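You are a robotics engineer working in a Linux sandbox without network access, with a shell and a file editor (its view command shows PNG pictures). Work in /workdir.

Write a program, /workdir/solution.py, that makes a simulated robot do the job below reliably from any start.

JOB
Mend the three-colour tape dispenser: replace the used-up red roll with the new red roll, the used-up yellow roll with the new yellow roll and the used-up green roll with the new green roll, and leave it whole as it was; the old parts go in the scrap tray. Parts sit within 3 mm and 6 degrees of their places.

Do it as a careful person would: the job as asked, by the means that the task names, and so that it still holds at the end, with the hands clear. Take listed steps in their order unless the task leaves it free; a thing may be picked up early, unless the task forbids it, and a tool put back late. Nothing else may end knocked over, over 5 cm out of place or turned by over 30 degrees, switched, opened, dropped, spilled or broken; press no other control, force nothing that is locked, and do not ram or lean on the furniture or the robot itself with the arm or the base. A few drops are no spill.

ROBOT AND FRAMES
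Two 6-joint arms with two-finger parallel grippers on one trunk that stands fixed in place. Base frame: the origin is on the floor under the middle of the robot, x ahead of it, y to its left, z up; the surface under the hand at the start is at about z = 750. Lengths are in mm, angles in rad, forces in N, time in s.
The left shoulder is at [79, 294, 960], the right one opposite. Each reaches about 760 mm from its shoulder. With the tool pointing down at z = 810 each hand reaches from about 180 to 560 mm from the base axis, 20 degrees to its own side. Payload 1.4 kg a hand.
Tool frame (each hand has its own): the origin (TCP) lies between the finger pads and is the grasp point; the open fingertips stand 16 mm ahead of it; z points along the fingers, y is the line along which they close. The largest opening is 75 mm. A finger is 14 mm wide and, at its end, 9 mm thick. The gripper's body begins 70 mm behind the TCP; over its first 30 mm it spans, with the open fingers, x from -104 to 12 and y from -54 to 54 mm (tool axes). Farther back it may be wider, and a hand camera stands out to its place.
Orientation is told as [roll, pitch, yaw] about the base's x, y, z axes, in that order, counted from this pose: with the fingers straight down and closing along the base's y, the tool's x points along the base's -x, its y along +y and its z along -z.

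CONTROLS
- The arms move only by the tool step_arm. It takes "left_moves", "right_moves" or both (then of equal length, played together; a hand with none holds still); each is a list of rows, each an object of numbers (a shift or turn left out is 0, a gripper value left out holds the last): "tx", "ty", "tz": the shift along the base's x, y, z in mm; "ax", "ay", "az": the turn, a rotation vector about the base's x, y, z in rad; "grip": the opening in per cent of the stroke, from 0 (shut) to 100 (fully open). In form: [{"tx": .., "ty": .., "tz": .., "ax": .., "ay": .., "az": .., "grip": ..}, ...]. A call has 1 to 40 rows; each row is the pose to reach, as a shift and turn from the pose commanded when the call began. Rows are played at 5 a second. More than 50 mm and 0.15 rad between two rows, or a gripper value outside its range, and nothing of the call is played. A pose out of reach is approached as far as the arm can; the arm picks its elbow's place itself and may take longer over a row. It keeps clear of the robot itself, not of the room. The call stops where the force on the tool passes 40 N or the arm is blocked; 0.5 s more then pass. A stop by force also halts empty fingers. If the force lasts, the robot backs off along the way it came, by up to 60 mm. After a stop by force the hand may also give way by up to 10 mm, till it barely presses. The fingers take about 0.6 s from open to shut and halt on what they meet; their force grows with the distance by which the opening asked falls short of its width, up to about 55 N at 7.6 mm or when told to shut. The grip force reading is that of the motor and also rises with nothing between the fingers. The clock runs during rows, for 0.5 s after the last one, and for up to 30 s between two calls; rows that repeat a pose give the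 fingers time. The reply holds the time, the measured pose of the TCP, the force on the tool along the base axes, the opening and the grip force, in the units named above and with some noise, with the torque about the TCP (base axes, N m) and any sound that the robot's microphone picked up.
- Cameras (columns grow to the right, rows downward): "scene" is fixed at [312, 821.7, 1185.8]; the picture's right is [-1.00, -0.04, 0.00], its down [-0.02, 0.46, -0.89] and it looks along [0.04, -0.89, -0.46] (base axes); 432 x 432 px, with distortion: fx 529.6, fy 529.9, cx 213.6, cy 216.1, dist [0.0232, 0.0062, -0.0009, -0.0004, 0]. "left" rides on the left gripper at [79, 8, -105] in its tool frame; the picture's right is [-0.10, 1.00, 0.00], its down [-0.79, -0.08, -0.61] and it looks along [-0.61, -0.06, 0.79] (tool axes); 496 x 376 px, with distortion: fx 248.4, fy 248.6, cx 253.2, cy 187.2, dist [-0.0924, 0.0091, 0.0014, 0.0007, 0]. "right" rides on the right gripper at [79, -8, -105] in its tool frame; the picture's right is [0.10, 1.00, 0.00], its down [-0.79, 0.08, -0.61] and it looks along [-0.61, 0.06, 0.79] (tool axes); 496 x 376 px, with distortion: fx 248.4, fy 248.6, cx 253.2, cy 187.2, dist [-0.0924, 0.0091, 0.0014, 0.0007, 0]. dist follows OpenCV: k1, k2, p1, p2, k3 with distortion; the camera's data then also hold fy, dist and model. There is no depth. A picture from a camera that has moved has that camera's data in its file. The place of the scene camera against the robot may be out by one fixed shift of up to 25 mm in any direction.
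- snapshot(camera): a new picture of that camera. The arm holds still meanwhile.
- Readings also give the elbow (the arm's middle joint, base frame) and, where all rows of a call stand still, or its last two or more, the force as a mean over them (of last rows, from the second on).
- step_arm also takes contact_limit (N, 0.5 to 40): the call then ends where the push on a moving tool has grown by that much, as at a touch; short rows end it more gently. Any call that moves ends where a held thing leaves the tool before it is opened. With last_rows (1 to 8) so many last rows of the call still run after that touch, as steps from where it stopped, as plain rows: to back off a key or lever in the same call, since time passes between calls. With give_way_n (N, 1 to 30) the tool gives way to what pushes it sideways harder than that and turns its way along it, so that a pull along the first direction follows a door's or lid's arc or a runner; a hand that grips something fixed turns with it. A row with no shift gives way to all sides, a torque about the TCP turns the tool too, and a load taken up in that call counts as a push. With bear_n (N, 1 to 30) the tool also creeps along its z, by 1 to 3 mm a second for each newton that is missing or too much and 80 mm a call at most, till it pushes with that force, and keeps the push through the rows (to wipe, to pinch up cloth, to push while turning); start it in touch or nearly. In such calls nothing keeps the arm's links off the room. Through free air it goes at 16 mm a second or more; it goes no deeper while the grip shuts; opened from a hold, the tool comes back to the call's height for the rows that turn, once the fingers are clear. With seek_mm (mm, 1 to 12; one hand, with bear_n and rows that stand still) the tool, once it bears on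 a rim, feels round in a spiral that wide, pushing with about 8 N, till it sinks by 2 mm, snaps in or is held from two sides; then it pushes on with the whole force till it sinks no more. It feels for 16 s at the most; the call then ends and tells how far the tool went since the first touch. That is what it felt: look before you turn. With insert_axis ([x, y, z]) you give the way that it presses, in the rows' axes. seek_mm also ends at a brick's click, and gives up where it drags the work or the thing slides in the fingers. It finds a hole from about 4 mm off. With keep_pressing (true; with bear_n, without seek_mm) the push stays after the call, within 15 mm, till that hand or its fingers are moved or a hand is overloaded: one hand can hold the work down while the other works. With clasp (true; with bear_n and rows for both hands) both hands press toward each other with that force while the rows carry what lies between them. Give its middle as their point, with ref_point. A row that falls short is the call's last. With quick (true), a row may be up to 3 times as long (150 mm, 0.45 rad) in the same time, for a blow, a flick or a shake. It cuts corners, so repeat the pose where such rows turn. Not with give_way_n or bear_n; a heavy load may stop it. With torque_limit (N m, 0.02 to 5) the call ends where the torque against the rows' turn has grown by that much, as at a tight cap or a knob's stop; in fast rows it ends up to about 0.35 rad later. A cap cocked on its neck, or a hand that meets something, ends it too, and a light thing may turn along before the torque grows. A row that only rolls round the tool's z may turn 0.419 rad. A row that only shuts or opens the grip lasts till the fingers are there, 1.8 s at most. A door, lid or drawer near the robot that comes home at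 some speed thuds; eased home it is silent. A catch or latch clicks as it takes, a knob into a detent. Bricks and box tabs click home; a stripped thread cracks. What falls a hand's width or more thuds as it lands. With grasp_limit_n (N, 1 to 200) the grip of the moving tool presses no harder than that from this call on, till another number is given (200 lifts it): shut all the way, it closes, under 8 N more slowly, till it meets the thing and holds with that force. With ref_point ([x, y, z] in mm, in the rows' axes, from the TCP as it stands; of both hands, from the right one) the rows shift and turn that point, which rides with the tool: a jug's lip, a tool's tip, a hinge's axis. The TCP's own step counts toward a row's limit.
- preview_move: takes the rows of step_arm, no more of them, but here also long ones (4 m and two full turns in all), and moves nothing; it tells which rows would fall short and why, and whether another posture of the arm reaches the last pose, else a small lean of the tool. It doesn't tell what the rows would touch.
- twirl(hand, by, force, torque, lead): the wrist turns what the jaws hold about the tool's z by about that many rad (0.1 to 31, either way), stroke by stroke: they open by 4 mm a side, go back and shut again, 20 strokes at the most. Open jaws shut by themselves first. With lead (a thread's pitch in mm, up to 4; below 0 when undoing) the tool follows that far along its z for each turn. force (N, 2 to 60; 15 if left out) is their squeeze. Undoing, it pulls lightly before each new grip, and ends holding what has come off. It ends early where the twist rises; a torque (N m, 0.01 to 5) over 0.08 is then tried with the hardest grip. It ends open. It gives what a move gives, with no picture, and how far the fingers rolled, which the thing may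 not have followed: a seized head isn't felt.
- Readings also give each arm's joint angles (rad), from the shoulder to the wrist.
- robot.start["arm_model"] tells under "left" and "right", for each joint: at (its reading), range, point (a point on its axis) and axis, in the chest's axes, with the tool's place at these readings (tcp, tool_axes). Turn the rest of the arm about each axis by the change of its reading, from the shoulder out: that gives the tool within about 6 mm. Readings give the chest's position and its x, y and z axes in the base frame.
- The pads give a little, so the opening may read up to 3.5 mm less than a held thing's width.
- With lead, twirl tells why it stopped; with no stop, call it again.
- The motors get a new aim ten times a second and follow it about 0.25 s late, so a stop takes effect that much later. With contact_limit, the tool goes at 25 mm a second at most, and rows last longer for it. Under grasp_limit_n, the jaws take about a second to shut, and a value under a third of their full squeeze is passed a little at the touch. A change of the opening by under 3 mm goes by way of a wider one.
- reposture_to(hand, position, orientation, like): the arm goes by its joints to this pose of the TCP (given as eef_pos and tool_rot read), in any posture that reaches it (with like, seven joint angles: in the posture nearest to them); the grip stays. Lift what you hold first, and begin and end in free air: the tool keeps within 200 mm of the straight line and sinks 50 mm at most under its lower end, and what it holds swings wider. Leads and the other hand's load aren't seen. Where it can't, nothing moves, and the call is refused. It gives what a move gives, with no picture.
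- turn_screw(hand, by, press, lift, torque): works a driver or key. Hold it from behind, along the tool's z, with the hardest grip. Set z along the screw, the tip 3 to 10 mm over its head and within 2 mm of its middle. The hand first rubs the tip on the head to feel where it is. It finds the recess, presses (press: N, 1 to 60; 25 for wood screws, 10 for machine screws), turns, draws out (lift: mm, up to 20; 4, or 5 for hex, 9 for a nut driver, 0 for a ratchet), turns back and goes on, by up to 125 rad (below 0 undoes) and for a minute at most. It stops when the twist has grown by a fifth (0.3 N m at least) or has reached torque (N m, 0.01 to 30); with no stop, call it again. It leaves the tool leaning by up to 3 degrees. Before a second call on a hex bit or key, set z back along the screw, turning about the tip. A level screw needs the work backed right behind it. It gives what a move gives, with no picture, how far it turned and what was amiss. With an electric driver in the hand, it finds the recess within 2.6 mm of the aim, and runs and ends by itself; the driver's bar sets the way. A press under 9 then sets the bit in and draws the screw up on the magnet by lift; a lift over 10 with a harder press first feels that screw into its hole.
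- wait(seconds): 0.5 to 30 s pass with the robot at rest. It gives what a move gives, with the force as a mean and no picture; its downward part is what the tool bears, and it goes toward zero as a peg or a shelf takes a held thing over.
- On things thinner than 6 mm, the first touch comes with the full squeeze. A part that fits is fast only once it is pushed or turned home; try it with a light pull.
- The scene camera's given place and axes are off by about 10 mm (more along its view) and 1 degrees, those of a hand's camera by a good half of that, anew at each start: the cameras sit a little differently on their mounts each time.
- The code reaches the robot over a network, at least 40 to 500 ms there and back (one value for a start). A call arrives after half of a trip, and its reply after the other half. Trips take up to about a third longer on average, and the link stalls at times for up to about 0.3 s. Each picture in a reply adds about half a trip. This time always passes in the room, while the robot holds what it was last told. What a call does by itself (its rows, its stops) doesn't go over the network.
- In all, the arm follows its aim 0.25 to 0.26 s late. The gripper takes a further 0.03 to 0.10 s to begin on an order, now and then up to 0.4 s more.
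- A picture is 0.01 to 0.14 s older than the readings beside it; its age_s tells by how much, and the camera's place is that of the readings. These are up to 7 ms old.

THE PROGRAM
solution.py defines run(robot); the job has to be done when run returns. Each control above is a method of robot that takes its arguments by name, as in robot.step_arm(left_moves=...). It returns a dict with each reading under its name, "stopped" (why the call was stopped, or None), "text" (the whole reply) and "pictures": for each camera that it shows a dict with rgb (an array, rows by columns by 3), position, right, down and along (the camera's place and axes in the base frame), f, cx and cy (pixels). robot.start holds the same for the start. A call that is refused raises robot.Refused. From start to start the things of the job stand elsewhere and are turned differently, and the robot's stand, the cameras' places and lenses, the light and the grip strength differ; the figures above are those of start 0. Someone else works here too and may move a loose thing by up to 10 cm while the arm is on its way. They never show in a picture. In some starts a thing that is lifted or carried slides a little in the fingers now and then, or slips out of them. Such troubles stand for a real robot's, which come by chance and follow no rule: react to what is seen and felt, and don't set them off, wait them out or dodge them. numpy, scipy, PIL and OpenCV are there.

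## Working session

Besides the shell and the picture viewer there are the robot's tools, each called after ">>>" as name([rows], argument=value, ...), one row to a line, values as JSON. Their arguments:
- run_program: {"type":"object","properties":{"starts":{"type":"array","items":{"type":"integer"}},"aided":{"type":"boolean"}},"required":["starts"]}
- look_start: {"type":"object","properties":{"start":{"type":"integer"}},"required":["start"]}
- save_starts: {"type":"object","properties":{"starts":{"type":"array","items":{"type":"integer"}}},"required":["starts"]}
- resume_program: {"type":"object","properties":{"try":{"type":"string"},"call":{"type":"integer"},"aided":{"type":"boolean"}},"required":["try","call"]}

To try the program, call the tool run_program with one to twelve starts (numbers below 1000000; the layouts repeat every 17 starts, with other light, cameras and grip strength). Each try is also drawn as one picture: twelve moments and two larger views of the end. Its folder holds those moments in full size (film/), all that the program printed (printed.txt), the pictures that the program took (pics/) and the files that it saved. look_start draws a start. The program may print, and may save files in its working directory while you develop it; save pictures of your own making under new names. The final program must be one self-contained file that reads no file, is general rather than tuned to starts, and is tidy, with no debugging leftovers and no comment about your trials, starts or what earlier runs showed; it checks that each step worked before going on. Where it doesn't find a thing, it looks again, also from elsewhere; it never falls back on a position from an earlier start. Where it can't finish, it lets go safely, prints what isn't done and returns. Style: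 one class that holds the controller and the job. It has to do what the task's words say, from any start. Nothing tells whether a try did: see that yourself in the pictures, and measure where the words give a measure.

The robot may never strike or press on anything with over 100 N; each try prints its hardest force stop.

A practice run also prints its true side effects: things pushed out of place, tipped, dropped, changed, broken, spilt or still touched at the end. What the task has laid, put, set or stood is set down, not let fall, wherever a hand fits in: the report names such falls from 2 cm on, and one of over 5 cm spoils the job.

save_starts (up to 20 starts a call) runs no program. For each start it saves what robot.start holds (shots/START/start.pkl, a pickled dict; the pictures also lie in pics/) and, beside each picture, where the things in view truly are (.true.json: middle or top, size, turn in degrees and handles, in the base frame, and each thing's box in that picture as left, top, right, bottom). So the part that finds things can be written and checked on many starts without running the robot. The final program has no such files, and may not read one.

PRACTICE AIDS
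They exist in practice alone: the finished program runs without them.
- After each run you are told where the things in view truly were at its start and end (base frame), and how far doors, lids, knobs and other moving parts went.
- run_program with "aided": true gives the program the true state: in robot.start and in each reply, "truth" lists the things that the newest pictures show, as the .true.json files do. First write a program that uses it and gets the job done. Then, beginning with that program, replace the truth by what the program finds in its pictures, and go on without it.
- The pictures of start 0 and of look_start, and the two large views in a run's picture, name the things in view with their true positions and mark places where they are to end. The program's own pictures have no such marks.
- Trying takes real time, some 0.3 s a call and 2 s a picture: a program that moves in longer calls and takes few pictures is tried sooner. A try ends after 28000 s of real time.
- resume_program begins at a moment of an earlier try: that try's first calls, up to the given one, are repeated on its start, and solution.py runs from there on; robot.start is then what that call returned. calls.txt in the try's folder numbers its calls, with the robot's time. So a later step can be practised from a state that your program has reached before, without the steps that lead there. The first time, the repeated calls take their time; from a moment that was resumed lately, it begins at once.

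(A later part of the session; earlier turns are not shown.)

```bash
cd /workdir; cat src/b_vision.py src/c_models.py
```

```text
# ------------------------------------------------------------------- fitting edges in pictures
# A model maps the eye's place (in the model's frame) to its edges and its solids. Edges are four
# arrays: points, directions, the way to the edge's inner side, and the change of colour that is
# expected on going there (zero for any).

LIGHT, DARK, ANY = np.ones(3) / 3, -np.ones(3) / 3, np.zeros(3)
HUE = {"red": np.array([0.8, -0.6, -0.2]), "yellow": np.array([0.4, 0.3, -0.7]),
       "green": np.array([-0.7, 0.8, -0.1])}


def make_view(picture):
    u, _, vt = np.linalg.svd(np.c_[picture["right"], picture["down"], picture["along"]])
    image = np.asarray(picture["rgb"], np.float32)
    sample = image[:int(0.45 * len(image))].reshape(-1, 3)
    return Record(image=image * (120 / max(np.percentile(sample.mean(1), 70), 40)),
                  camera=pose(u @ vt, picture["position"]), solids=[], slopes={},
                  focal=np.array([picture["f"], picture.get("fy", picture["f"])]),
                  centre=np.array([picture["cx"], picture["cy"]]),
                  dist=np.array(picture.get("dist", np.zeros(5)), float))


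def project(view, points):
    depth = np.maximum(points[..., 2], 1.0)
    x, y = points[..., 0] / depth, points[..., 1] / depth
    k1, k2, p1, p2, k3 = view.dist
    r = np.minimum(x * x + y * y, 3.0)
    bent = [x * k + 2 * p1 * x * y + p2 * (r + 2 * x * x), y * k + p1 * (r + 2 * y * y) + 2 * p2 * x * y]
    return np.stack(bent, -1) * view.focal + view.centre


def on_level(view, pixels, height):
    """Where the rays of the pixels meet a level plane, in the base frame."""
    K = np.array([[view.focal[0], 0, view.centre[0]], [0, view.focal[1], view.centre[1]], [0, 0, 1]])
    flat = cv2.undistortPoints(np.asarray(pixels, float).reshape(-1, 1, 2), K, view.dist)[:, 0]
    rays = np.c_[flat, np.ones(len(flat))] @ view.camera[:3, :3].T
    eye = view.camera[:3, 3]
    return eye + rays * ((height - eye[2]) / np.minimum(rays[:, 2:], -1e-3))


def in_sight(view, points, solids=(), border=4):
    """The pixels of points given in the camera's frame, and which of them can be seen."""
    pixels = project(view, points)
    size = np.array(view.image.shape[1::-1])
    seen = (points[:, 2] > 20) & (pixels > border).all(1) & (pixels < size - 1 - border).all(1)
    seen[seen] = ~hidden(points[seen], list(solids) + view.solids)
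    return pixels, seen


def visible_edges(view, model, T):
    (points, along, inward, change), solids = model(inverse(T)[:3, 3])
    pixels, seen = in_sight(view, apply(T, points), moved(T, solids))
    points, along, inward, change, pixels = (a[seen] for a in (points, along, inward, change, pixels))
    normals = unit(project(view, apply(T, points + 0.1 * along)) - pixels)[:, ::-1] * [-1, 1]
    inside = project(view, apply(T, points + 0.1 * inward)) - pixels
    return points, pixels, normals * np.where((inside * normals).sum(1) < 0, -1, 1)[:, None], change


def edge_strength(step, change):
    return np.where(np.abs(change).sum(-1) > 0, (step * change).sum(-1), np.abs(step).mean(-1))


def search_edges(view, pixels, normals, change, reach):
    """The offsets and strengths of the four best edges along each normal."""
    offsets = np.arange(-reach - 1.5, reach + 1.51, 0.5)
    profile = 0
    for aside in (-1, 0, 1):
        at = (pixels + aside * normals[:, ::-1] * [-1, 1])[:, None] + normals[:, None] * offsets[:, None]
        profile += cv2.remap(view.image, at.astype(np.float32), None, cv2.INTER_LINEAR,
                             borderMode=cv2.BORDER_REPLICATE) / 3
    step = (profile[:, 4:] + profile[:, 3:-1] - profile[:, 1:-3] - profile[:, :-4]) / 2
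    strength = edge_strength(step, change[:, None])
    a, b, c = strength[:, :-2], strength[:, 1:-1], strength[:, 2:]
    peaks = np.where((b > a) & (b >= c) & (b > 3), b, 0)
    places = offsets[3:-3] + np.clip(0.25 * (a - c) / np.minimum(a - 2 * b + c, -1e-6), -0.5, 0.5)
    best = np.argsort(-peaks, 1)[:, :4]
    return np.take_along_axis(places, best, 1), np.take_along_axis(peaks, best, 1)


def track(view, model, start, slack, play, reaches=(5, 3, 2), prior=None):
    """Refine a pose (camera frame) that is known to about `slack` mm and `play` rad."""
    T, prior = start, start if prior is None else prior
    stiffness = np.diag(1 / np.repeat([slack, play], 3) ** 2)
    for reach in reaches:
        points, pixels, normals, change = visible_edges(view, model, T)
        if len(points) < 12:
            return Record(T=T, score=0.0, count=0)
        offsets, strength = search_edges(view, pixels, normals, change, reach)
        aims, rows = (pixels * normals).sum(1)[:, None] + offsets, np.arange(len(points))
        for k in range(6):
            sigma = max(0.5, 0.5 * reach * 0.75 ** k)
            placed = apply(T, points)
            pixels = project(view, placed)
            misses = aims - (pixels * normals).sum(1)[:, None]
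            weights = np.minimum(strength / 25, 1) / (1 + (misses / sigma) ** 2) ** 2
            pick = weights.argmax(1)
            miss, weight = misses[rows, pick], weights[rows, pick] / (2 * sigma) ** 2
            G = np.stack([((project(view, placed + e / 20) - pixels) * normals).sum(1) * 20
                          for e in np.eye(3)], 1)
            J = np.c_[G, np.cross(placed - T[:3, 3], G)]
            H = J.T @ (J * weight[:, None]) + stiffness
            pull = np.r_[prior[:3, 3] - T[:3, 3], turn_of(prior @ inverse(T))]
            step = np.linalg.solve(H, J.T @ (weight * miss) + stiffness @ pull)
            T = pose(turn(step[3:]) @ T[:3, :3], T[:3, 3] + step[:3])
    good = (np.abs(miss) < 1) & (strength[rows, pick] > 5)
    return Record(T=T, score=good.mean(), count=good.sum(), spread=np.linalg.inv(H),
                  pixels=pixels, good=good)


def sweep(view, model, T, shifts, blur, keep):
    """The shifted poses at which the model's edges lie best on the picture's."""
    points, _, normals, change = visible_edges(view, model, T)
    if len(points) < 12:
        return []
    if blur not in view.slopes:
        soft = cv2.GaussianBlur(view.image, (0, 0), blur) * blur / 3.2
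        view.slopes[blur] = np.stack([cv2.Sobel(soft, -1, 1, 0), cv2.Sobel(soft, -1, 0, 1)], 2)
    few = np.unique(np.linspace(0, len(points) - 1, 100).astype(int))
    pixels = np.rint(project(view, apply(T, points[few]) + shifts[:, None])).astype(int)
    pixels = np.clip(pixels, 0, np.array(view.image.shape[1::-1]) - 1)
    step = (view.slopes[blur][pixels[..., 1], pixels[..., 0]] * normals[few][:, :, None]).sum(2)
    scores = np.clip(edge_strength(step, change[few]) / 20, -0.3, 1).mean(1)
    found = []
    for _ in range(keep):
        best = scores.argmax()
        found.append(shift(shifts[best]) @ T)
        scores[np.abs(pixels - pixels[best]).max((1, 2)) < 3 * blur] = -1
    return found


def fit(view, model, guess, slack, play, keep=3):
    """Find a model within `slack` mm of a guessed pose in the camera's frame."""
    size = max(norm(guess[:3, 3]), 50) / view.focal[0]
    step = max(1.5 * size, slack / 12)
    ray = axis_pose((0, 0, 0), guess[:3, 3], Y)
    shifts = apply(ray, lattice((slack, max(4 * step, slack / 3)), (slack, step), (slack, step)))
    starts = [guess] + sweep(view, model, guess, shifts, 1.5 if step < 2 * size else 2.5, keep)
    fits = [track(view, model, T, slack, play, prior=guess) for T in starts]
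    return max(fits, key=lambda f: f.count * f.score)


# ------------------------------------------------------------------------ shapes of the things

def lines(items, step, trim=1.0):
    """Edges along straight lines, each given as start, end, inner side and change of colour."""
    rows = []
    for start, end, inward, change in items:
        start, span = np.array(start, float), np.subtract(end, start)
        count = max(1, round((norm(span) - 2 * trim) / step) + 1)
        for t in np.linspace(trim, norm(span) - trim, count + 2)[1:-1]:
            rows.append([start + unit(span) * t, unit(span), inward, change])
    return tuple(np.array(rows, float).reshape(-1, 4, 3).transpose(1, 0, 2))


def arc(eye, radius, place, inward, change, facing=(-1.0, 1.0)):
    """Edges on a circle round x where the mantle faces the eye so much; inward is (x, radial)."""
    t = np.linspace(0, 2 * np.pi, int(3.2 * radius), endpoint=False)
    out = np.c_[np.zeros(len(t)), np.cos(t), np.sin(t)]
    toward = (unit(eye - out * radius - X * place) * out).sum(1)
    out = out[(toward > facing[0]) & (toward < facing[1])]
    return (out * radius + X * place, np.cross(X, out), out * inward[1] + X * inward[0],
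            np.tile(change, (len(out), 1)))


def flanks(eye, radius, start, end, change):
    """The two straight edges in a cylinder's outline."""
    distance, items = np.hypot(eye[1], eye[2]), []
    for side in (-1, 1) if distance > radius + 1 else ():
        t = np.arctan2(eye[2], eye[1]) + side * np.arccos(radius / distance)
        out = np.array([0, np.cos(t), np.sin(t)])
        items.append((out * radius + X * start, out * radius + X * end, -out, change))
    return lines(items, 2.0, 0.0)


def rims(eye, radius, start, end, change):
    """The round edges in a cylinder's outline."""
    return [arc(eye, radius, place, (0, -1), change, (-1, -0.05)) if side * (eye[0] - place) > 0
            else arc(eye, radius, place, (-side, 0), change, (0.1, 1))
            for side, place in ((-1, start), (1, end))]


def joined(parts):
    return tuple(np.concatenate(arrays) for arrays in zip(*parts))


def spindle_solids(grow):
    return [cylinder(DRUM, -SPINDLE, HALF, grow), cylinder(COLLAR, HALF, SPINDLE, grow),
            cylinder(2.5, -PIN, PIN, grow, 8)]


def ring_model(colour, radius, spindle=None):
    """A new roll or a used-up core; `spindle` tells how far a spindle in it stands out of home."""
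    hue = HUE[colour]
    solids = [cylinder(radius, -HALF, HALF, -0.4)]
    if spindle is not None:
        solids += moved(shift(X * spindle), spindle_solids(-0.4))

    def model(eye):
        face, outline = np.sign(eye[0]) * HALF, hue if radius == ROLL else ANY
        parts = rims(eye, radius, -HALF, HALF, outline) + [flanks(eye, radius, -HALF, HALF, outline)]
        if radius == ROLL:
            parts.append(arc(eye, CORE, face, (0, 1), hue * 0.5 + DARK * 0.7))
        else:
            parts += [arc(eye, CORE, side * 3.2, (-side, 0), hue + DARK * 0.36, (0.12, 1)) for side in (-1, 1)]
        if spindle is None:
            parts.append(arc(eye, BORE, face, (0, 1), LIGHT))
        else:
            collar = (COLLAR, HALF + spindle, SPINDLE + spindle, DARK)
            parts += rims(eye, *collar)[spindle > 0:] + [flanks(eye, *collar)]
        return joined(parts), solids
    return model


def spindle_model(eye):
    parts = [flanks(eye, DRUM, 3 - SPINDLE, HALF, DARK), flanks(eye, COLLAR, HALF, SPINDLE, DARK),
             rims(eye, DRUM, 3 - SPINDLE, HALF, DARK)[0], rims(eye, COLLAR, HALF, SPINDLE, DARK)[1]]
    return joined(parts), [cylinder(DRUM, 3 - SPINDLE, HALF, -0.4), cylinder(COLLAR, HALF, SPINDLE, -0.4)]


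def dispenser_shape():
    half, base, slot = 7.35, -30.7, 3.7
    outer = 81 + half
    wall = [(-46.5, -8.8), (-25, 12), (-7.9, 12), (7.9, 12), (24, 12), (50, -0.3)]
    brow, foot = np.array([0, 84.8, -0.3]), np.array([0, 97.3, base])
    items, solids = [], []
    for x in (-81, -27, 27, 81):
        for side in (-1, 1):
            face = x + side * half
            items += [((face, *wall[k]), (face, *wall[k + 1]), -side * X, LIGHT if abs(face) < 85 else ANY)
                      for k in (0, 1, 3, 4)]
            items.append(((x - half, side * 7.9, 12), (x + half, side * 7.9, 12), side * Y, LIGHT))
        for outline in ([(-46.5, base), *wall[:3], (-slot, 5.4), (-slot, base)],
                        [(slot, base), (slot, 5.4), *wall[3:], (50, base)],
                        [(-slot, base), (slot, base), (slot, -2.5), (-slot, -2.5)]):
            solids.append(solid([(x + side * half, *p) for p in outline for side in (-1, 1)], -0.4))
    front = [(50, base), wall[-1], brow[1:], foot[1:]]
    solids.append(solid([(side * outer, *p) for p in front for side in (-1, 1)], -0.4))
    for colour, x in BAY.items():
        items.append(((x - 27 + half, *wall[-1]), (x + 27 - half, *wall[-1]), Y, LIGHT))
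        left, right, hue = X * (x - 13.9), X * (x + 13.9), HUE[colour]
        for a, b in ((np.array([0, 54, -0.3]), np.array([0, 72, -0.3])),
                     (brow + (foot - brow) * 0.22 + Y * 0.3, brow + (foot - brow) * 0.77 + Y * 0.3)):
            items += [(a + left, a + right, b - a, hue), (b + left, b + right, a - b, hue),
                      (a + left, b + left, X, hue), (a + right, b + right, -X, hue)]
    for side in (-1, 1):
        items.append(((side * outer, -46.5, base), foot + side * outer * X, Z, LIGHT))
        items.append(((side * outer, *wall[-1]), brow + side * outer * X, -side * X, ANY))
    items.append((foot - outer * X, foot + outer * X, Z, LIGHT))
    return lines(items, 4.0, 0.0), solids + [box((-89.5, -54, -AXLE_HEIGHT), (89.5, 100, base - 1))]


DISPENSER_EDGES, DISPENSER_SOLIDS = dispenser_shape()
FINGER = [(6.5, 15, 2.7), (-6.4, 15, 2.7), (6.5, -12, 7.5), (-25.5, -12, 7.5), (6.5, -48, 22.4),
          (-38, -30, 10), (6.5, -62, 24), (-62, -48, 14), (-100, -62, 14)]


def finger_model(width):
    """The outline of both fingers as their own camera sees it; FINGER holds x, z and thickness."""
    items = []
    for side in (-1, 1):
        def at(x, z, thick):
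            return np.array([x, side * (width / 2 + thick), z])
        tip, heel = at(6.5, 15, 0), at(-6.4, 15, 0)
        items += [(tip, at(*FINGER[0]), -Z, DARK), (at(*FINGER[0]), at(*FINGER[2]), -side * Y, DARK),
                  (at(*FINGER[2]), at(6.5, -43, 20.3), -side * Y, DARK), (tip, heel, side * Y, DARK),
                  (heel, at(-32, -21, 0), side * Y, DARK)]
    edges = joined([lines(items, 2.0, 0.5), lines(items[::5], 0.4, 0.6)])
    return lambda eye: (edges, [])


def hand_parts(width):
    """The corners of a hand's two fingers, body, wrist and camera, in the tool's frame."""
    fingers = [np.array([(x, side * (width / 2 + k * thick), z) for x, z, thick in FINGER for k in (0, 1)])
               for side in (-1, 1)]
    corners = np.array([(x, y, z) for x in (-1, 1) for y in (-1, 1) for z in (-1, 1)])
    return fingers + [corners * half + middle for half, middle in (
        ((58, 56, 19), (-46, 0, -81)), ((34, 34, 55), (-45, 0, -155)), ((58, 19, 15), (46, 0, -116)))]


@lru_cache(None)
def hand_shape(width):
    """A hand's convex parts, and points along their edges that are densest at the fingertips."""
    parts, points = hand_parts(width), []
    for finger in parts[:2]:
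        for a, b in ((0, 2), (0, 12), (1, 5), (2, 16), (3, 17), (5, 13), (3, 7), (7, 17)):
            points.append(finger[a] + np.outer(np.linspace(0, 1, 14 if a < 4 < b else 5) ** 2, finger[b] - finger[a]))
    for low, high in ((part.min(0), part.max(0)) for part in parts[2:]):
        points.append(low + (lattice((1, 0.5), (1, 1), (1, 1)) + 1) / 2 * (high - low))
    return Record(solids=[solid(part) for part in parts], points=np.concatenate(points))


def hand_solids(width, grow=0.0):
    return [planes - [0, 0, 0, grow] for planes in hand_shape(round(width)).solids]


def hand_points(width=STROKE):
    return hand_shape(round(width)).points


def hands_apart(A, width, B, other_width):
    """The clearance between two hands."""
    return min(clearance(apply(inverse(B) @ A, hand_points(width)), hand_solids(other_width)),
               clearance(apply(inverse(A) @ B, hand_points(other_width)), hand_solids(width)))


def nominal_camera(hand):
    right, along = unit([-0.0975 * SIDE[hand], 0.9952, 0]), np.array([-0.6091, -0.0596 * SIDE[hand], 0.7908])
    along = unit(along - right * (along @ right))
    return pose(np.c_[right, np.cross(along, right), along], (79.2, 7.7 * SIDE[hand], -104.3))


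def in_hand(tilt, along, depth):
    """A thing's pose in the tool's frame: its axis is `tilt` degrees off the way back along the
    fingers, and the point `along` its axis lies `depth` ahead of the TCP."""
    axis = np.array([-np.sin(np.radians(tilt)), 0, -np.cos(np.radians(tilt))])
    return axis_pose(Z * depth - axis * along, axis, np.cross(axis, Y))


TRUNK = [box((-150, -445, 780), (160, 445, 852)), box((0, 250, 850), (110, 350, 1050)),
         box((0, -350, 850), (110, -250, 1050))]


def make_thing(name, colour, radius, force, spindle=None):
    """A ring, with how far a spindle stands out of home in it (None without one), or a bare spindle."""
    return Record(name=name, colour=colour, radius=radius, force=force, spindle=spindle,
                  fast=spindle is not None, place=None, hint=None, done=False)


def model_of(thing):
    return spindle_model if thing.radius == DRUM else ring_model(thing.colour, thing.radius, thing.spindle)


def solids_of(thing):
    ring = [cylinder(thing.radius + 1, -HALF - 1, HALF + 1)]
    if thing.radius == DRUM:
        return spindle_solids(1)
    return ring if thing.spindle is None else ring + moved(shift(X * thing.spindle), spindle_solids(1))


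def girth(thing, grip):
    """The width of a thing where the pads meet it."""
    return 2 * (COLLAR if apply(inverse(grip), 10 * Z)[0] > HALF else thing.radius)


def from_side(grip):
    return abs(grip[2, 0]) < 0.68
```

```bash
cd /workdir; cat src/d_find.py src/e_robot.py
```

```text
# ------------------------------------------------------------------- finding things by colour

def colour_blobs(view, colour):
    """The middles and areas of the patches of one of the tapes' colours."""
    image = cv2.GaussianBlur(view.image, (0, 0), 0.8)
    level = image.mean(2)
    plain = (image.max(2) - image.min(2) < 0.3 * level) & (level > 60)
    if plain.any():
        image = image / unit(np.median(image[plain], 0))
    hue, saturation, value = cv2.split(cv2.cvtColor(np.float32(image / 441), cv2.COLOR_RGB2HSV))
    middle, spread, least = {"red": (0, 16, 0.5), "yellow": (46, 12, 0.55), "green": (135, 28, 0.38)}[colour]
    mask = (np.abs((hue - middle + 180) % 360 - 180) < spread) & (saturation > least) & (value > 0.1)
    _, _, stats, middles = cv2.connectedComponentsWithStats(mask.astype(np.uint8))
    return [(middle, stat[4]) for middle, stat in zip(middles[1:], stats[1:]) if stat[4] >= 10]


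def on_desk(point):
    return 120 < point[0] < 760 and abs(point[1]) < 620


def dispenser_guesses(view):
    """Poses of the dispenser that rows of red, yellow and green patches suggest."""
    guesses = []
    for ahead, height in ((63, 0), (91, -15), (0, 10)):
        spots = {}
        for colour in COLOURS:
            pixels = [middle for middle, _ in colour_blobs(view, colour)]
            places = on_level(view, pixels, TABLE + AXLE_HEIGHT + height) if pixels else []
            spots[colour] = [p for p in places if on_desk(p)]
        for red in spots["red"]:
            for green in spots["green"]:
                middle = (red + green) / 2
                if abs(norm(red - green) - 108) < 22 and any(norm(p - middle) < 12 for p in spots["yellow"]):
                    guess = axis_pose(middle, red - green, Z) @ shift((0, -ahead, -height))
                    if all(apart(guess, other)[0] > 10 for other in guesses):
                        guesses.append(guess)
    return guesses


def roll_guesses(view, colour):
    """Places of patches that are about as large as a new roll."""
    guesses = []
    for middle, area in colour_blobs(view, colour):
        place = on_level(view, middle, TABLE + 13)[0]
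        size = area * (norm(place - view.camera[:3, 3]) / view.focal[0]) ** 2
        if on_desk(place) and 400 < size < 5000:
            guesses.append(place - Z * 3)
    return guesses


def top_view(view, cells, height, image):
    """An image of the view sampled at the cells of a level plane, and which cells it shows."""
    points = np.c_[cells.reshape(-1, 2), np.full(cells[..., 0].size, height)]
    pixels, seen = in_sight(view, apply(inverse(view.camera), points))
    pixels = pixels.reshape(cells.shape).astype(np.float32)
    return cv2.remap(image, pixels, None, cv2.INTER_LINEAR), seen.reshape(cells.shape[:2])


def tray_edges():
    items = []
    for k in (0, 1):
        for side in (-1, 1):
            out, along = side * np.eye(3)[k], np.eye(3)[1 - k] * (TRAY.half[1 - k] - 14)
            for height in (2, TRAY.rim - 1):
                middle = out * TRAY.half[k] + Z * height
                items.append((middle - along, middle + along, -out, DARK))
    return lines(items, 5.0)


def tray_model(eye, edges=tray_edges()):
    points, _, inward, _ = edges
    near_side = ((points - eye) * inward).sum(1) > 0
    outline = near_side == (points[:, 2] < TRAY.rim / 2)
    return tuple(a[outline] for a in edges), []


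CELL = 4.0
CELLS = np.stack(np.meshgrid(np.arange(100, 780, CELL), np.arange(-640, 640, CELL), indexing="ij"), -1)


def tray_guesses(view):
    """Poses at which a dark patch of the scrap tray's size lies in lighter surroundings."""
    grey, seen = top_view(view, CELLS, TABLE + TRAY.rim / 2, view.image.mean(2))
    if seen.sum() < 1500:
        return []
    dark = np.where(seen, np.where(grey < 0.55 * np.percentile(grey[seen], 70), 1, -1), 0).astype(np.float32)
    offsets, found = lattice((140, CELL), (140, CELL)), []
    for degrees in range(0, 180, 10):
        local = offsets @ spin(Z, degrees)[:2, :2]
        beyond = (np.abs(local) - TRAY.half).max(1).reshape(71, 71)
        inner, outer = beyond < -6, (beyond > 14) & (beyond < 34)
        inside = cv2.filter2D(dark, -1, inner / np.float32(inner.sum()), borderType=cv2.BORDER_CONSTANT)
        around = cv2.filter2D(dark, -1, outer / np.float32(outer.sum()), borderType=cv2.BORDER_CONSTANT)
        match = np.minimum(inside, -1.5 * around) + 0.3 * (inside - around)
        cell = np.unravel_index(match.argmax(), match.shape)
        found.append((match[cell], shift((*CELLS[cell], TABLE)) @ spin(Z, degrees)))
    return [T for match, T in sorted(found, key=lambda f: -f[0])[:3] if match > 0.6]

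def bare_cells(view):
    """Which cells of the desk a view shows, and which of them look like its bare top."""
    soft = cv2.GaussianBlur(view.image, (0, 0), 1.3)
    slope = np.hypot(cv2.Sobel(soft, -1, 1, 0), cv2.Sobel(soft, -1, 0, 1)).max(2) / (8 * soft.mean(2) + 80)
    colour, seen = top_view(view, CELLS, TABLE, soft)
    eye = view.camera[:3, 3]
    seen &= np.linalg.norm(CELLS - eye[:2], axis=2) < 1.6 * (eye[2] - TABLE)
    smooth = seen & (top_view(view, CELLS, TABLE, slope)[0] < 0.018)
    sample = colour[smooth & (CELLS[..., 0] > 280) & (colour.mean(2) > 60)]
    if len(sample) < 200:
        return seen & False, seen & False
    ratio = colour / np.median(sample, 0)
    level = ratio.mean(2)
    return seen, smooth & (np.ptp(ratio, axis=2) < 0.16 * level) & (level > 0.62) & (level < 1.3)


def cell_of(points):
    index = np.rint((np.asarray(points)[..., :2] - CELLS[0, 0]) / CELL).astype(int)
    return tuple(np.moveaxis(np.clip(index, 0, np.array(CELLS.shape[:2]) - 1), -1, 0))


# ------------------------------------------------------------------------------------ the robot

REACH_MARGIN = 0.1
SAFE_HEIGHT = TABLE + 105
DOWN = np.diag([-1.0, 1.0, -1.0])
BACK = np.array([-0.42, 0.0, -0.91])
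TERM_DOUBT = np.radians([2, 2, 2, 2, 2, 2, 0, 0.3, 0.4, 2, 2, 2, 0, 0, 0, 0.4, 0.4, 0.4])
STANDS_OUT = PIN - HALF
SPARE = 14
TRIES = 7
SIDE_GRIPS = [in_hand(tilt, along, 9) for tilt, along in
              ((113, -1), (-67, -1), (119, 0), (-61, -2), (125, 2), (-55, -4), (106, -2), (-74, 1))]
DRUM_GRIPS = [in_hand(tilt, -6, 10) for tilt in (113, -67, 124, -56, 103, -77)]
TOP_GRIPS = [in_hand(tilt, 0, 12) for tilt in (24, 17, 31, 9, 38, 0, -9, -18)]
COLLAR_GRIPS = [in_hand(tilt, 14, 12 + abs(tilt) / 30) for tilt in (24, 17, 31, 9, 38, 0, -9)]
PUSH_GRIPS = [in_hand(17, SPINDLE, 16)]
ROLLED = np.array([spin(X, degrees) for degrees in range(0, 360, 5)])
IN_THE_AIR = np.array([shift((x, y, TABLE + 155)) @ spin(Z, heading) @ spin(Y, -rise)
                       for x in (330, 400) for y in (-130, -50, 30, 110)
                       for heading in range(0, 360, 15) for rise in (20, 40, 60)])


class Trouble(Exception):
    """A step did not go as it should."""


class Mender:
    """Both arms, what they know of the desk, and the job."""

    def __init__(self, robot):
        self.robot, start = robot, robot.start
        chest = pose(np.transpose(start["chest axes"]), start["chest position"])
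        self.hands = [Record(name=name, arm=make_arm(start["arm_model"][name], chest), held=None,
                             camera=nominal_camera(name), terms=slice(18 * k, 18 * k + 18))
                      for k, name in enumerate(SIDE)]
        self.left, self.right = self.hands
        self.left.other, self.right.other = self.right, self.left
        self.read(start)
        for hand in self.hands:
            hand.mount = inverse(hand.read) @ make_view(start["pictures"][hand.name]).camera
        # The joint errors of both arms and the dispenser's x, y and heading, with their covariance.
        self.belief = np.zeros(39)
        self.doubt = np.diag(np.r_[TERM_DOUBT, TERM_DOUBT, 50, 50, 0.3] ** 2)
        self.dispenser = self.tray = None
        self.cores = {c: make_thing(f"used-up {c} roll", c, CORE, 12, spindle=0) for c in COLOURS}
        self.rolls = {c: make_thing(f"new {c} roll", c, ROLL, 18) for c in COLOURS}
        self.spindles = {c: make_thing(f"spindle of the {c} roll", c, DRUM, 22) for c in COLOURS}
        self.things = [*self.cores.values(), *self.rolls.values(), *self.spindles.values()]
        self.bays = dict(self.cores)
        self.bare = np.zeros(CELLS.shape[:2])
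        self.sounds = ""

    # ---------------------------------------------------------------------------- moving

    def read(self, reply):
        for hand in self.hands:
            rotation = Rotation.from_euler("xyz", reply[hand.name + "_tool_rot"]).as_matrix() @ DOWN
            hand.read = pose(rotation, reply[hand.name + "_eef_pos"])
            hand.q, hand.width = solve(hand.arm, hand.read), reply[hand.name + "_gripper_width"]

    def errors(self, hand, q):
        return joint_errors(self.belief[hand.terms], joint_loads(hand.arm, q))

    def tool(self, hand, q=None):
        """Where the tool truly is at these joint readings, as far as is known."""
        q = hand.q if q is None else q
        return forward(hand.arm, q + self.errors(hand, q))[0]

    def joints_for(self, hand, T):
        """The joint readings at which the tool truly has this pose, and their margin."""
        true = solve(hand.arm, T)
        q = true - self.errors(hand, true - self.errors(hand, true))
        return np.clip(q, *hand.arm.range.T), min(margin(hand.arm, true), margin(hand.arm, q))

    def reaches(self, hand, T, rise=0):
        """Whether the hand can have this pose and rise straight from it, clear of the trunk."""
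        for height in np.linspace(0, rise, 3 if rise else 1):
            q, room = self.joints_for(hand, shift(Z * height) @ T)
            if room < REACH_MARGIN or not self.clear_of_trunk(hand, q):
                return False
        return True

    def clear_of_trunk(self, hand, q):
        return all(clearance(apply(T, hand_points()), TRUNK) > room
                   for T, room in ((forward(hand.arm, q)[0], 13), (self.tool(hand, q), 3)))

    def send(self, hand, path, opening=None, **options):
        """Play poses, given as they are to be read, as rows."""
        base, count = hand.read, int(np.ceil(len(path) / np.ceil(len(path) / 20)))
        for first in range(0, len(path), count):
            rows = []
            for T in path[first:first + count]:
                change = np.r_[T[:3, 3] - base[:3, 3], turn_of(T @ inverse(base))]
                rows.append(dict(zip(("tx", "ty", "tz", "ax", "ay", "az"), change.tolist())))
            if opening is not None:
                rows[0]["grip"] = float(min(100, 100 * opening / STROKE))
            try:
                reply = self.robot.step_arm(**{hand.name + "_moves": rows}, **options)
            except self.robot.Refused as reason:
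                raise Trouble(f"a move of the {hand.name} arm was refused: {reason}") from reason
            self.read(reply)
            self.sounds += str(reply.get("heard", ""))
            if reply["stopped"]:
                raise Trouble(f"the {hand.name} arm stopped: {reply['stopped']}")
            base = T

    def line(self, hand, T, step=15, opening=None):
        """Move straight to a true pose."""
        goal = forward(hand.arm, self.joints_for(hand, T)[0])[0]
        distance, turning = apart(hand.read, goal)
        count = int(max(distance / step, turning / 0.1)) + 1
        self.send(hand, [blend(hand.read, goal, (k + 1) / count) for k in range(count)], opening)

    def settle(self, hand, T, within=1.0, tries=4):
        """Work off what the joints' friction leaves of the way; tell whether that succeeded."""
        for _ in range(tries):
            if apart(self.tool(hand), T)[0] < within:
                break
            self.line(hand, T, 3)
        return apart(self.tool(hand), T)[0] < within + 2

    def approach(self, hand, T, gaps, way=Z):
        """Come toward a pose from one side, mending the course at each gap and never going back."""
        for gap in gaps:
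            left = (self.tool(hand)[:3, 3] - T[:3, 3]) @ way
            self.line(hand, shift(way * min(gap, left)) @ T, 4 + max(gap, 0) / 5)

    def withdraw(self, hand, way=Z, distance=50):
        self.line(hand, shift(way * distance) @ self.tool(hand), 10)

    def lowest(self, hand, T):
        return min(apply(T, hand_points())[:, 2].min(), apply(T, Z * 15)[2] - (30 if hand.held else 0))

    def joint_path(self, hand, stops):
        """Joint readings from stop to stop, near enough to each other for rows."""
        path = []
        for a, b in zip(stops, stops[1:]):
            poses = [forward(hand.arm, q)[0] for q in np.linspace(a, b, 13)]
            steps = np.array([apart(A, B) for A, B in zip(poses, poses[1:])])
            path += list(np.linspace(a, b, int(12 * (steps / (32 if hand.held else 42, 0.13)).max()) + 2)[1:])
        return path

    def travel(self, hand, T, opening=None):
        """Go to a pose by the joints, above everything on the desk."""
        now = self.tool(hand)
        if norm(now[:2, 3] - T[:2, 3]) < 25 and apart(now, T)[1] < 0.6:
            return self.line(hand, T, 25, opening)
        goal, room = self.joints_for(hand, T)
        if room < 0:
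            raise Trouble(f"a place is out of the {hand.name} arm's reach")
        for extra in (0, 25, 50, 80, 120):
            stops = []
            for end, q in ((now, hand.q), (T, goal)):
                rise = max(0, SAFE_HEIGHT - self.lowest(hand, end)) + extra
                outward = (end[:3, 3] - hand.arm.points[0]) * (1, 1, 0)
                way = Z + unit(outward) * np.interp(norm(outward), (230, 280, 460, 540), (0.4, 0, 0, -0.5))
                stops.append(self.joints_for(hand, shift(way * rise) @ end)[0] if rise else q)
            if all(self.lowest(hand, self.tool(hand, q)) > SAFE_HEIGHT - 12 and self.clear_of_trunk(hand, q)
                   for q in np.linspace(*stops, 10)):
                break
        path = self.joint_path(hand, [hand.q, *stops, goal])
        self.send(hand, [forward(hand.arm, q)[0] for q in path], opening)
        if not self.settle(hand, T, 12, 2):
            raise Trouble(f"the {hand.name} hand did not get where it should")

    def park(self, hand):
        side = SIDE[hand.name]
        T = shift((300, 400 * side, 990)) @ spin(Z, 20 * side) @ pose(DOWN) @ spin(Y, -10)
        if apart(self.tool(hand), T)[0] > 30:
            self.travel(hand, T)

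    def open(self, hand, opening):
        hand.held = None
        self.send(hand, [hand.read], opening)

    def shut(self, hand, force, width):
        """Grip gently, and tell by the opening whether the fingers hold something of this width."""
        self.send(hand, [hand.read], 0, grasp_limit_n=force)
        return -3.5 < hand.width - width < 0.6

    def take(self, hand, thing, place):
        """Note that the hand holds a thing which was at this place."""
        hand.held, hand.gripped = thing, hand.width
        hand.holds = self.between_pads(inverse(self.tool(hand)) @ place, True)
        thing.place, thing.done = None, False
        if self.bays[thing.colour] is thing:
            self.bays[thing.colour] = None

    @staticmethod
    def between_pads(T, centred=False):
        """The nearest pose that the pads allow to a round thing, with its y along the tool's."""
        axis = T[:3, 0] * (1, 0, 1)
        return axis_pose(T[:3, 3] * (1, not centred, 1), axis, np.cross(axis, Y))
```

```bash
cd /workdir; cat src/f_see.py src/g_plan.py
```

```text
    # ---------------------------------------------------------------------------- seeing

    def view_from(self, hand, picture):
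        view = make_view(picture)
        view.hand, view.width = hand, hand.width
        view.q = solve(hand.arm, view.camera @ inverse(hand.mount))
        view.other = (hand.other.q, hand.other.width)
        return self.placed(view)

    def placed(self, view):
        """Give a hand's view its true place, and the hands that block it."""
        hand = view.hand
        view.camera = self.tool(hand, view.q) @ hand.camera
        other = inverse(view.camera) @ self.tool(hand.other, view.other[0])
        view.solids = (moved(inverse(hand.camera), hand_solids(view.width, 1.0))
                       + moved(other, hand_solids(view.other[1], 1.5)))
        return view

    def snap(self, hand):
        return self.view_from(hand, self.robot.snapshot(camera=hand.name)["pictures"][hand.name])

    def look(self, hand):
        """Take a picture; measure what the hand holds, and learn the arm's errors where possible."""
        view = self.snap(hand)
        hand.q, hand.read = view.q, forward(hand.arm, view.q)[0]
        blocked = []
        if hand.held:
            self.measure_held(hand, view)
            blocked = moved(inverse(hand.camera) @ hand.holds, solids_of(hand.held))
        view.solids += blocked
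        view.dispenser = self.dispenser is not None and self.spot_dispenser(view, self.dispenser)
        if view.dispenser:
            self.learn(view, view.dispenser)
            self.placed(view).solids += blocked + moved(view.dispenser.T, DISPENSER_SOLIDS)
            self.dispenser = view.camera @ view.dispenser.T
        return view

    def measure_held(self, hand, view):
        """See how a thing lies between the pads; it may have slid or swung about them."""
        fits = []
        for swing in (0, -15, 15, -30, 30):
            guess = inverse(hand.camera) @ shift(Z * 10) @ spin(Y, swing) @ shift(Z * -10) @ hand.holds
            fits.append(fit(view, model_of(hand.held), guess, 12 if swing else 8, 0.15))
            if fits[0].score > 0.7:
                break
        found = max(fits, key=lambda f: f.score + 0.15 * (f is fits[0]))
        if found.score > 0.55:
            hand.holds = self.between_pads(hand.camera @ found.T)

    def measure(self, view, model, guess, slack, play, keep=3):
        found = fit(view, model, inverse(view.camera) @ guess, slack, play, keep)
        found.place = view.camera @ found.T
        return found

    def best(self, view, model, guesses, slack, play, score, count):
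        """The best of the fits from several guesses, if it is good enough."""
        fits = [self.measure(view, model, guess, slack, play, 2) for guess in guesses]
        return max((f for f in fits if f.score > score and f.count > count),
                   key=lambda f: f.score * f.count, default=None)

    def dispenser_model(self, _eye):
        filled = [moved(shift(X * BAY[colour]), solids_of(thing)) for colour, thing in self.bays.items() if thing]
        return DISPENSER_EDGES, sum(filled, DISPENSER_SOLIDS)

    def spot_dispenser(self, view, expected=None):
        found = None
        if expected is not None:
            found = self.best(view, self.dispenser_model, [expected], 10, 0.05, 0.66, 120)
        return found or self.best(view, self.dispenser_model, dispenser_guesses(view), 15, 0.08, 0.66, 200)

    def spot_tray(self, view):
        return self.best(view, tray_model, tray_guesses(view), 20, 0.06, 0.7, 45)

    def spot(self, view, thing):
        guesses = [axis_pose(place, Z, X) for place in roll_guesses(view, thing.colour)]
        return self.best(view, model_of(thing), guesses, 22, 0.05, 0.65, 55)

    def learn(self, view, found):
        """Update the joint errors from a sight of the dispenser, which stands level on the desk."""
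        hand, loads = view.hand, joint_loads(view.hand.arm, view.q)
        moved_since = np.diag(np.r_[np.zeros(36), 60, 60, 0.4] ** 2)
        for doubt in (self.doubt, self.doubt + moved_since):
            belief = self.belief
            for _ in range(3):
                tool, points, axes = forward(hand.arm, view.q + joint_errors(belief[hand.terms], loads))
                seen = tool @ hand.camera @ found.T
                stands = pose(turn(Z * belief[38]), (*belief[36:38], TABLE + AXLE_HEIGHT))
                miss = np.r_[seen[:3, 3] - stands[:3, 3], turn_of(seen @ inverse(stands))]
                J = np.r_[np.cross(axes, seen[:3, 3] - points).T, axes.T]
                H = np.zeros((6, 39))
                H[:, hand.terms] = np.c_[J, J * loads, J * np.tanh(loads / 0.1)]
                H[[0, 1, 5], [36, 37, 38]] = -1
                axes = np.kron(np.eye(2), (tool @ hand.camera)[:3, :3])
                S = (H @ doubt @ H.T + 4 * axes @ found.spread @ axes.T + J @ J.T * 0.0015 ** 2
                     + np.diag(np.repeat([0.5, 0.003], 3) ** 2))
                surprise = H @ (belief - self.belief) - miss
                gain = doubt @ H.T @ np.linalg.inv(S)
                belief = self.belief + gain @ surprise
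            if surprise @ np.linalg.solve(S, surprise) < 40:
                self.belief, self.doubt = belief, doubt - gain @ S @ gain.T
                return

    def viewpoints(self, hand, target, distances):
        """Poses of a hand, high above the desk, from which its camera sees a point over the fingers."""
        heading = target - hand.arm.points[0]
        for yaw, lean, side in sorted(lattice((90, 45), (25, 25), (20, 20)).tolist(), key=norm):
            for distance in distances:
                T = (spin(Z, np.degrees(np.arctan2(heading[1], heading[0])) + yaw) @ pose(DOWN)
                     @ spin(X, side) @ spin(Y, -lean - 5))
                T = shift(target - apply(T @ hand.camera, unit([0, -0.3, 1]) * distance)) @ T
                far_aside = T[0, 3] > 400 and abs(T[1, 3]) > 300
                crowded = norm(T[:2, 3] - self.tool(hand.other)[:2, 3]) < 260
                if self.lowest(hand, T) > SAFE_HEIGHT and not (far_aside or crowded) and self.reaches(hand, T):
                    yield T

    def look_around(self, point):
        """Views from above, first of a point and then ever farther from it; then all from elsewhere."""
        targets = sorted(lattice((130, 130), (420, 210), (0, 1)) + (400, 0, TABLE), key=lambda p: norm(p - point))
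        for skip in (0, 12):
            for target in [np.r_[point[:2], TABLE]] + targets:
                for hand in sorted(self.hands, key=lambda h: norm(h.arm.points[0] - target) + 150 * bool(h.held)):
                    self.park(hand.other)
                    poses = list(islice(self.viewpoints(hand, target, (270, 340)), skip + 1))
                    if poses:
                        self.travel(hand, poses[-1])
                        yield self.look(hand)
                        break

    def search(self, thing):
        """Find a thing whose place is not known."""
        for view in self.look_around(self.dispenser[:3, 3] if thing.hint is None else thing.hint):
            self.note_bare(view)
            found = self.spot(view, thing)
            if found:
                thing.place = found.place
                return
        raise Trouble(f"the {thing.name} is nowhere to be seen")

    def find_tray(self):
        for view in self.look_around(self.left.arm.points[0] + X * 330):
            found = self.spot_tray(view)
            if found:
                self.tray = found.place
                return
        raise Trouble("the scrap tray is nowhere to be seen")

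    def calibrate(self, hand, views):
        """Look at the dispenser from unlike postures, to place the camera and learn the joints' errors."""
        middle = apply(self.dispenser, (0, 23, 0))
        choices = [(T, self.joints_for(hand, T)[0]) for T in self.viewpoints(hand, middle, (230, 320))]
        for _ in range(min(4, len(choices))):
            T, _ = max(choices, key=lambda c: min(norm((c[1] - v.q) * (2, 2, 1, 1, 1, 0.5)) for v in views))
            self.travel(hand, T)
            views.append(self.snap(hand))
        self.park(hand)
        views.append(self.snap(hand))
        fits = []
        for view in views:
            view.solids = []
            fits.append(fit(view, finger_model(view.width), inverse(hand.camera), 14, 0.008))
        fits = sorted(fits, key=lambda f: -f.score * f.count)[:3]
        hand.camera = inverse(blend(blend(fits[0].T, fits[1].T, 0.5), fits[-1].T, 1 / 3))
        for view in views:
            found = self.spot_dispenser(self.placed(view), self.dispenser)
            if found:
                self.learn(view, found)
                self.dispenser = self.placed(view).camera @ found.T

    def note_bare(self, view):
        seen, bare = bare_cells(view)
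        self.bare = np.clip(self.bare + 4.0 * bare - seen, -4, 8)

    def survey(self):
        """Find the dispenser, calibrate both arms on it, and note what else the views show."""
        pictures = self.robot.start["pictures"]
        views = {hand.name: [self.view_from(hand, pictures[hand.name])] for hand in self.hands}
        first = chain(views["right"], views["left"], [make_view(pictures["scene"])], self.look_around(X * 400))
        found = next(filter(None, map(self.spot_dispenser, first)), None)
        if not found:
            raise Trouble("the dispenser is nowhere to be seen")
        self.dispenser = found.place
        self.belief[36:] = *found.place[:2, 3], np.arctan2(found.place[1, 0], found.place[0, 0])
        self.park(self.left)
        for hand in (self.right, self.left):
            self.calibrate(hand, views[hand.name])
        views = [self.placed(view) for view in views["left"] + views["right"]]

        def surest(fits):
            found = max(filter(None, fits), key=lambda f: f.score ** 2 * f.count / f.T[2, 3], default=None)
            return found and found.place
        self.tray = surest(self.spot_tray(view) for view in views)
        for roll in self.rolls.values():
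            roll.place = surest(self.spot(view, roll) for view in views)
        for view in views:
            self.note_bare(view)

    # ---------------------------------------------------------------------------- planning

    def bay(self, colour):
        return self.dispenser @ shift(X * BAY[colour])

    def place_of(self, thing):
        return self.bay(thing.colour) if self.bays[thing.colour] is thing else thing.place

    def relief(self, but=None):
        """How high things other than the dispenser may stand on each cell of the desk."""
        heights = np.where(self.bare > 0, 0.0, 35.0)
        cells = np.dstack([CELLS, np.full(heights.shape, TABLE)])
        heights[(np.abs(apply(inverse(self.dispenser), cells)[..., :2] - (0, 23)) < (100, 88)).all(2)] = 12
        if self.tray is not None:
            beyond = (np.abs(apply(inverse(self.tray), cells)[..., :2]) - TRAY.half).max(2)
            heights[beyond < 10] = TRAY.rim
            heights[beyond < -10] = 0
        for thing in sorted(self.things, key=lambda thing: thing is not but):
            if thing.place is not None:
                near = np.linalg.norm(CELLS - thing.place[:2, 3], axis=2) < max(thing.radius, 20) + 6
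                heights[near] = 0 if thing is but else 2 * (thing.place[2, 3] - TABLE) + 4
        return heights

    def plan(self, hand, place, grips, width, heights):
        """The reachable tool pose, with one of these grips on a round thing at this place, that
        keeps the hand clearest of all around it and the arm most at ease; None if there is none."""
        outline, walls = hand_points(width + SPARE), moved(self.dispenser, self.dispenser_model(None)[1][:14])
        floor = min(TABLE + TRAY.floor, place[2, 3] - HALF)
        options = []
        for rank, grip in enumerate(grips):
            poses = place @ ROLLED[::1 if from_side(grip) else 3] @ inverse(grip)
            for T, q in zip(poses, solve(hand.arm, poses)):
                if T[2, 2] > -0.6 or abs(T[2, 1]) > 0.5 or margin(hand.arm, q) < REACH_MARGIN:
                    continue
                points = apply(T, outline)
                below, room = heights[cell_of(points)], clearance(points, walls)
                if room > -1.5 and points[:, 2].min() > floor + 1:
                    crowding = np.maximum(0, TABLE + below + 4 - points[:, 2])[below > 0].sum() / 3
                    strain = 15 * abs(q[5]) + 150 * max(0, 0.9 - q[2]) + 200 * max(0, 0.3 - margin(hand.arm, q))
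                    cost = (crowding + strain + 12 * rank + 25 * max(0, 5 - room) + 150 * abs(T[2, 1])
                            + 4 * max(0, 25 - clearance(points, TRUNK)))
                    options.append(Record(T=T, grip=grip, crowding=crowding, room=room, cost=cost))
        options.sort(key=lambda option: option.cost)
        return next((option for option in options if self.reaches(hand, option.T, 45)), None)

    def plan_pick(self, hand, thing, grips):
        return self.plan(hand, self.place_of(thing), grips, 2 * thing.radius, self.relief(thing))

    def plan_thread(self, roll, grips):
        return self.plan(self.right, roll.place @ shift(X * STANDS_OUT), grips, 2 * COLLAR, self.relief(roll))

    def plan_seat(self, roll, grips):
        return self.plan(self.left, self.bay(roll.colour), grips, 2 * ROLL, self.relief())

    def rests(self, hand, point, headings):
        """The poses in which what a hand holds can rest on a point."""
        if not from_side(hand.holds):
            return [axis_pose(point + Z * HALF, Z, X)]
        height = hand.held.radius + (hand.held.radius == DRUM)
        return [shift(point + Z * height) @ spin(Z, heading) for heading in headings]

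    def scrap_spot(self):
        """A free place in the scrap tray for what the left hand holds, in the tray's frame."""
        hand, heights, options = self.left, self.relief(), []
        others = [core.place[:2, 3] for core in self.cores.values() if core.place is not None]
        for point in lattice((48, 16), (24, 24), (0, 1)) + Z * TRAY.floor:
            room = min([norm(apply(self.tray, point)[:2] - other) for other in others], default=99)
            for place in self.rests(hand, point, (0, 180, 90, 270)) if room > 42 else ():
                plan = self.plan(hand, self.tray @ place, [hand.holds], 2 * CORE, heights)
                if plan:
                    options.append((plan.cost + abs(point[1]) - abs(point[0]) + 25 * abs(place[1, 0]), place))
        if not options:
            raise Trouble("no free place in the scrap tray is in reach")
        return min(options, key=lambda option: option[0])[1]

    def free_spot(self, hand):
        """A bare place for what a hand holds, where the hand that will need it can take it."""
        thing, heights = hand.held, self.relief()
        user, grips = (self.left, self.side_grips(thing)[:2]) if from_side(hand.holds) else (self.right, TOP_GRIPS[:3])
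        room = cv2.distanceTransform(np.uint8(heights == 0), cv2.DIST_L2, 5) * CELL
        corners = apply(self.dispenser, lattice((89, 89), (77, 77), (0, 1)) + (0, 23, 0))
        stretch = np.max([np.linalg.norm(CELLS - h.arm.points[0][:2], axis=2) for h in (hand, user)], 0)
        merit = np.minimum(room, 65) - 0.25 * np.maximum(stretch - 450, 0)
        merit[(room < thing.radius + 10) | (CELLS[..., 0] < max(corners[:, 0].min() + 40, 260))] = -np.inf
        if self.tray is not None:
            merit[np.linalg.norm(CELLS - self.tray[:2, 3], axis=2) < 100] = -np.inf
        for _ in range(15):
            cell = np.unravel_index(merit.argmax(), merit.shape)
            if merit[cell] == -np.inf:
                break
            options = []
            for place in self.rests(hand, np.r_[CELLS[cell], TABLE], range(0, 360, 30)):
                plans = [self.plan(h, place, g, 2 * thing.radius, heights)
                         for h, g in ((hand, [hand.holds]), (user, grips))]
                if all(plans):
                    options.append((plans[0].cost + plans[1].cost, place))
            if options:
                return min(options, key=lambda option: option[0])[1]
            merit[np.linalg.norm(CELLS - CELLS[cell], axis=2) < 30] = -np.inf
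        raise Trouble(f"there is no free place for the {thing.name}")

    @staticmethod
    def side_grips(thing):
        return DRUM_GRIPS if thing.radius == DRUM else SIDE_GRIPS

    @staticmethod
    def end_grips(thing):
        return COLLAR_GRIPS if thing.radius == DRUM else TOP_GRIPS

    def meeting(self, holder, grips, width):
        """Where in the air to hold a thing, and the other hand's pose in that thing's frame for one
        of these grips, with the fingers of both hands between each other; None if they don't fit."""
        taker, own, pairs = holder.other, inverse(holder.holds), {}
        for rank, grip in enumerate(grips):
            for T in ROLLED @ inverse(grip):
                if abs(T[:3, 1] @ own[:3, 1]) < 0.5:
                    room = min(hands_apart(own, holder.width, T, width + spare) for spare in (0, SPARE))
                    kind = (np.cross(T[:3, 1], own[:3, 1])[0] > 0, grip[0, 0] > 0)
                    if room > -2.5 and min(room, 6) - rank / 3 > pairs.get(kind, [-np.inf])[0]:
                        pairs[kind] = min(room, 6) - rank / 3, T
        now = self.tool(holder) @ holder.holds
        places = np.r_[(IN_THE_AIR[:, None] @ ROLLED[::3]).reshape(-1, 4, 4), [now]]
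        heights = cv2.blur(self.relief(), (25, 25))[cell_of(places[:, :3, 3])]
        corners, options = np.concatenate(hand_parts(STROKE)), []
        for room, T in pairs.values():
            poses = [(holder, places @ own), (taker, places @ T), (taker, places @ T @ shift(BACK * 80))]
            ease = np.min([margin(hand.arm, solve(hand.arm, P)) for hand, P in poses], 0)
            low = np.min([(P[:, 2, :3] @ corners.T).min(1) + P[:, 2, 3] for _, P in poses], 0)
            spread = sum(SIDE[hand.name] * (P[:, 1, :3] @ hand.arm.wrist + P[:, 1, 3]) for hand, P in poses[:2])
            merit = (100 * np.minimum(ease, 0.5) + 0.15 * np.minimum(spread, 200) + 8 * room - 0.5 * heights
                     - 10 * (poses[0][1][:, 2, 2] + poses[1][1][:, 2, 2]) + 3 * (places[:, :3, :3] * now[:3, :3]).sum((1, 2)))
            merit[-1] += 20
            merit[(ease < REACH_MARGIN) | (low < SAFE_HEIGHT) | (spread < 60) | (places[:, 2, 0] < 0.2)] = -np.inf
            options += [(merit[k], places[k], T) for k in np.argsort(-merit)[:20] if merit[k] > -np.inf]
        for _, place, T in sorted(options, key=lambda option: -option[0]):
            if self.reaches(holder, place @ own) and all(
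                    self.reaches(taker, place @ T @ shift(BACK * gap)) for gap in (0, 80)):
                return Record(place=place, T=T, room=hands_apart(own, holder.width, T, width))
        return None
```

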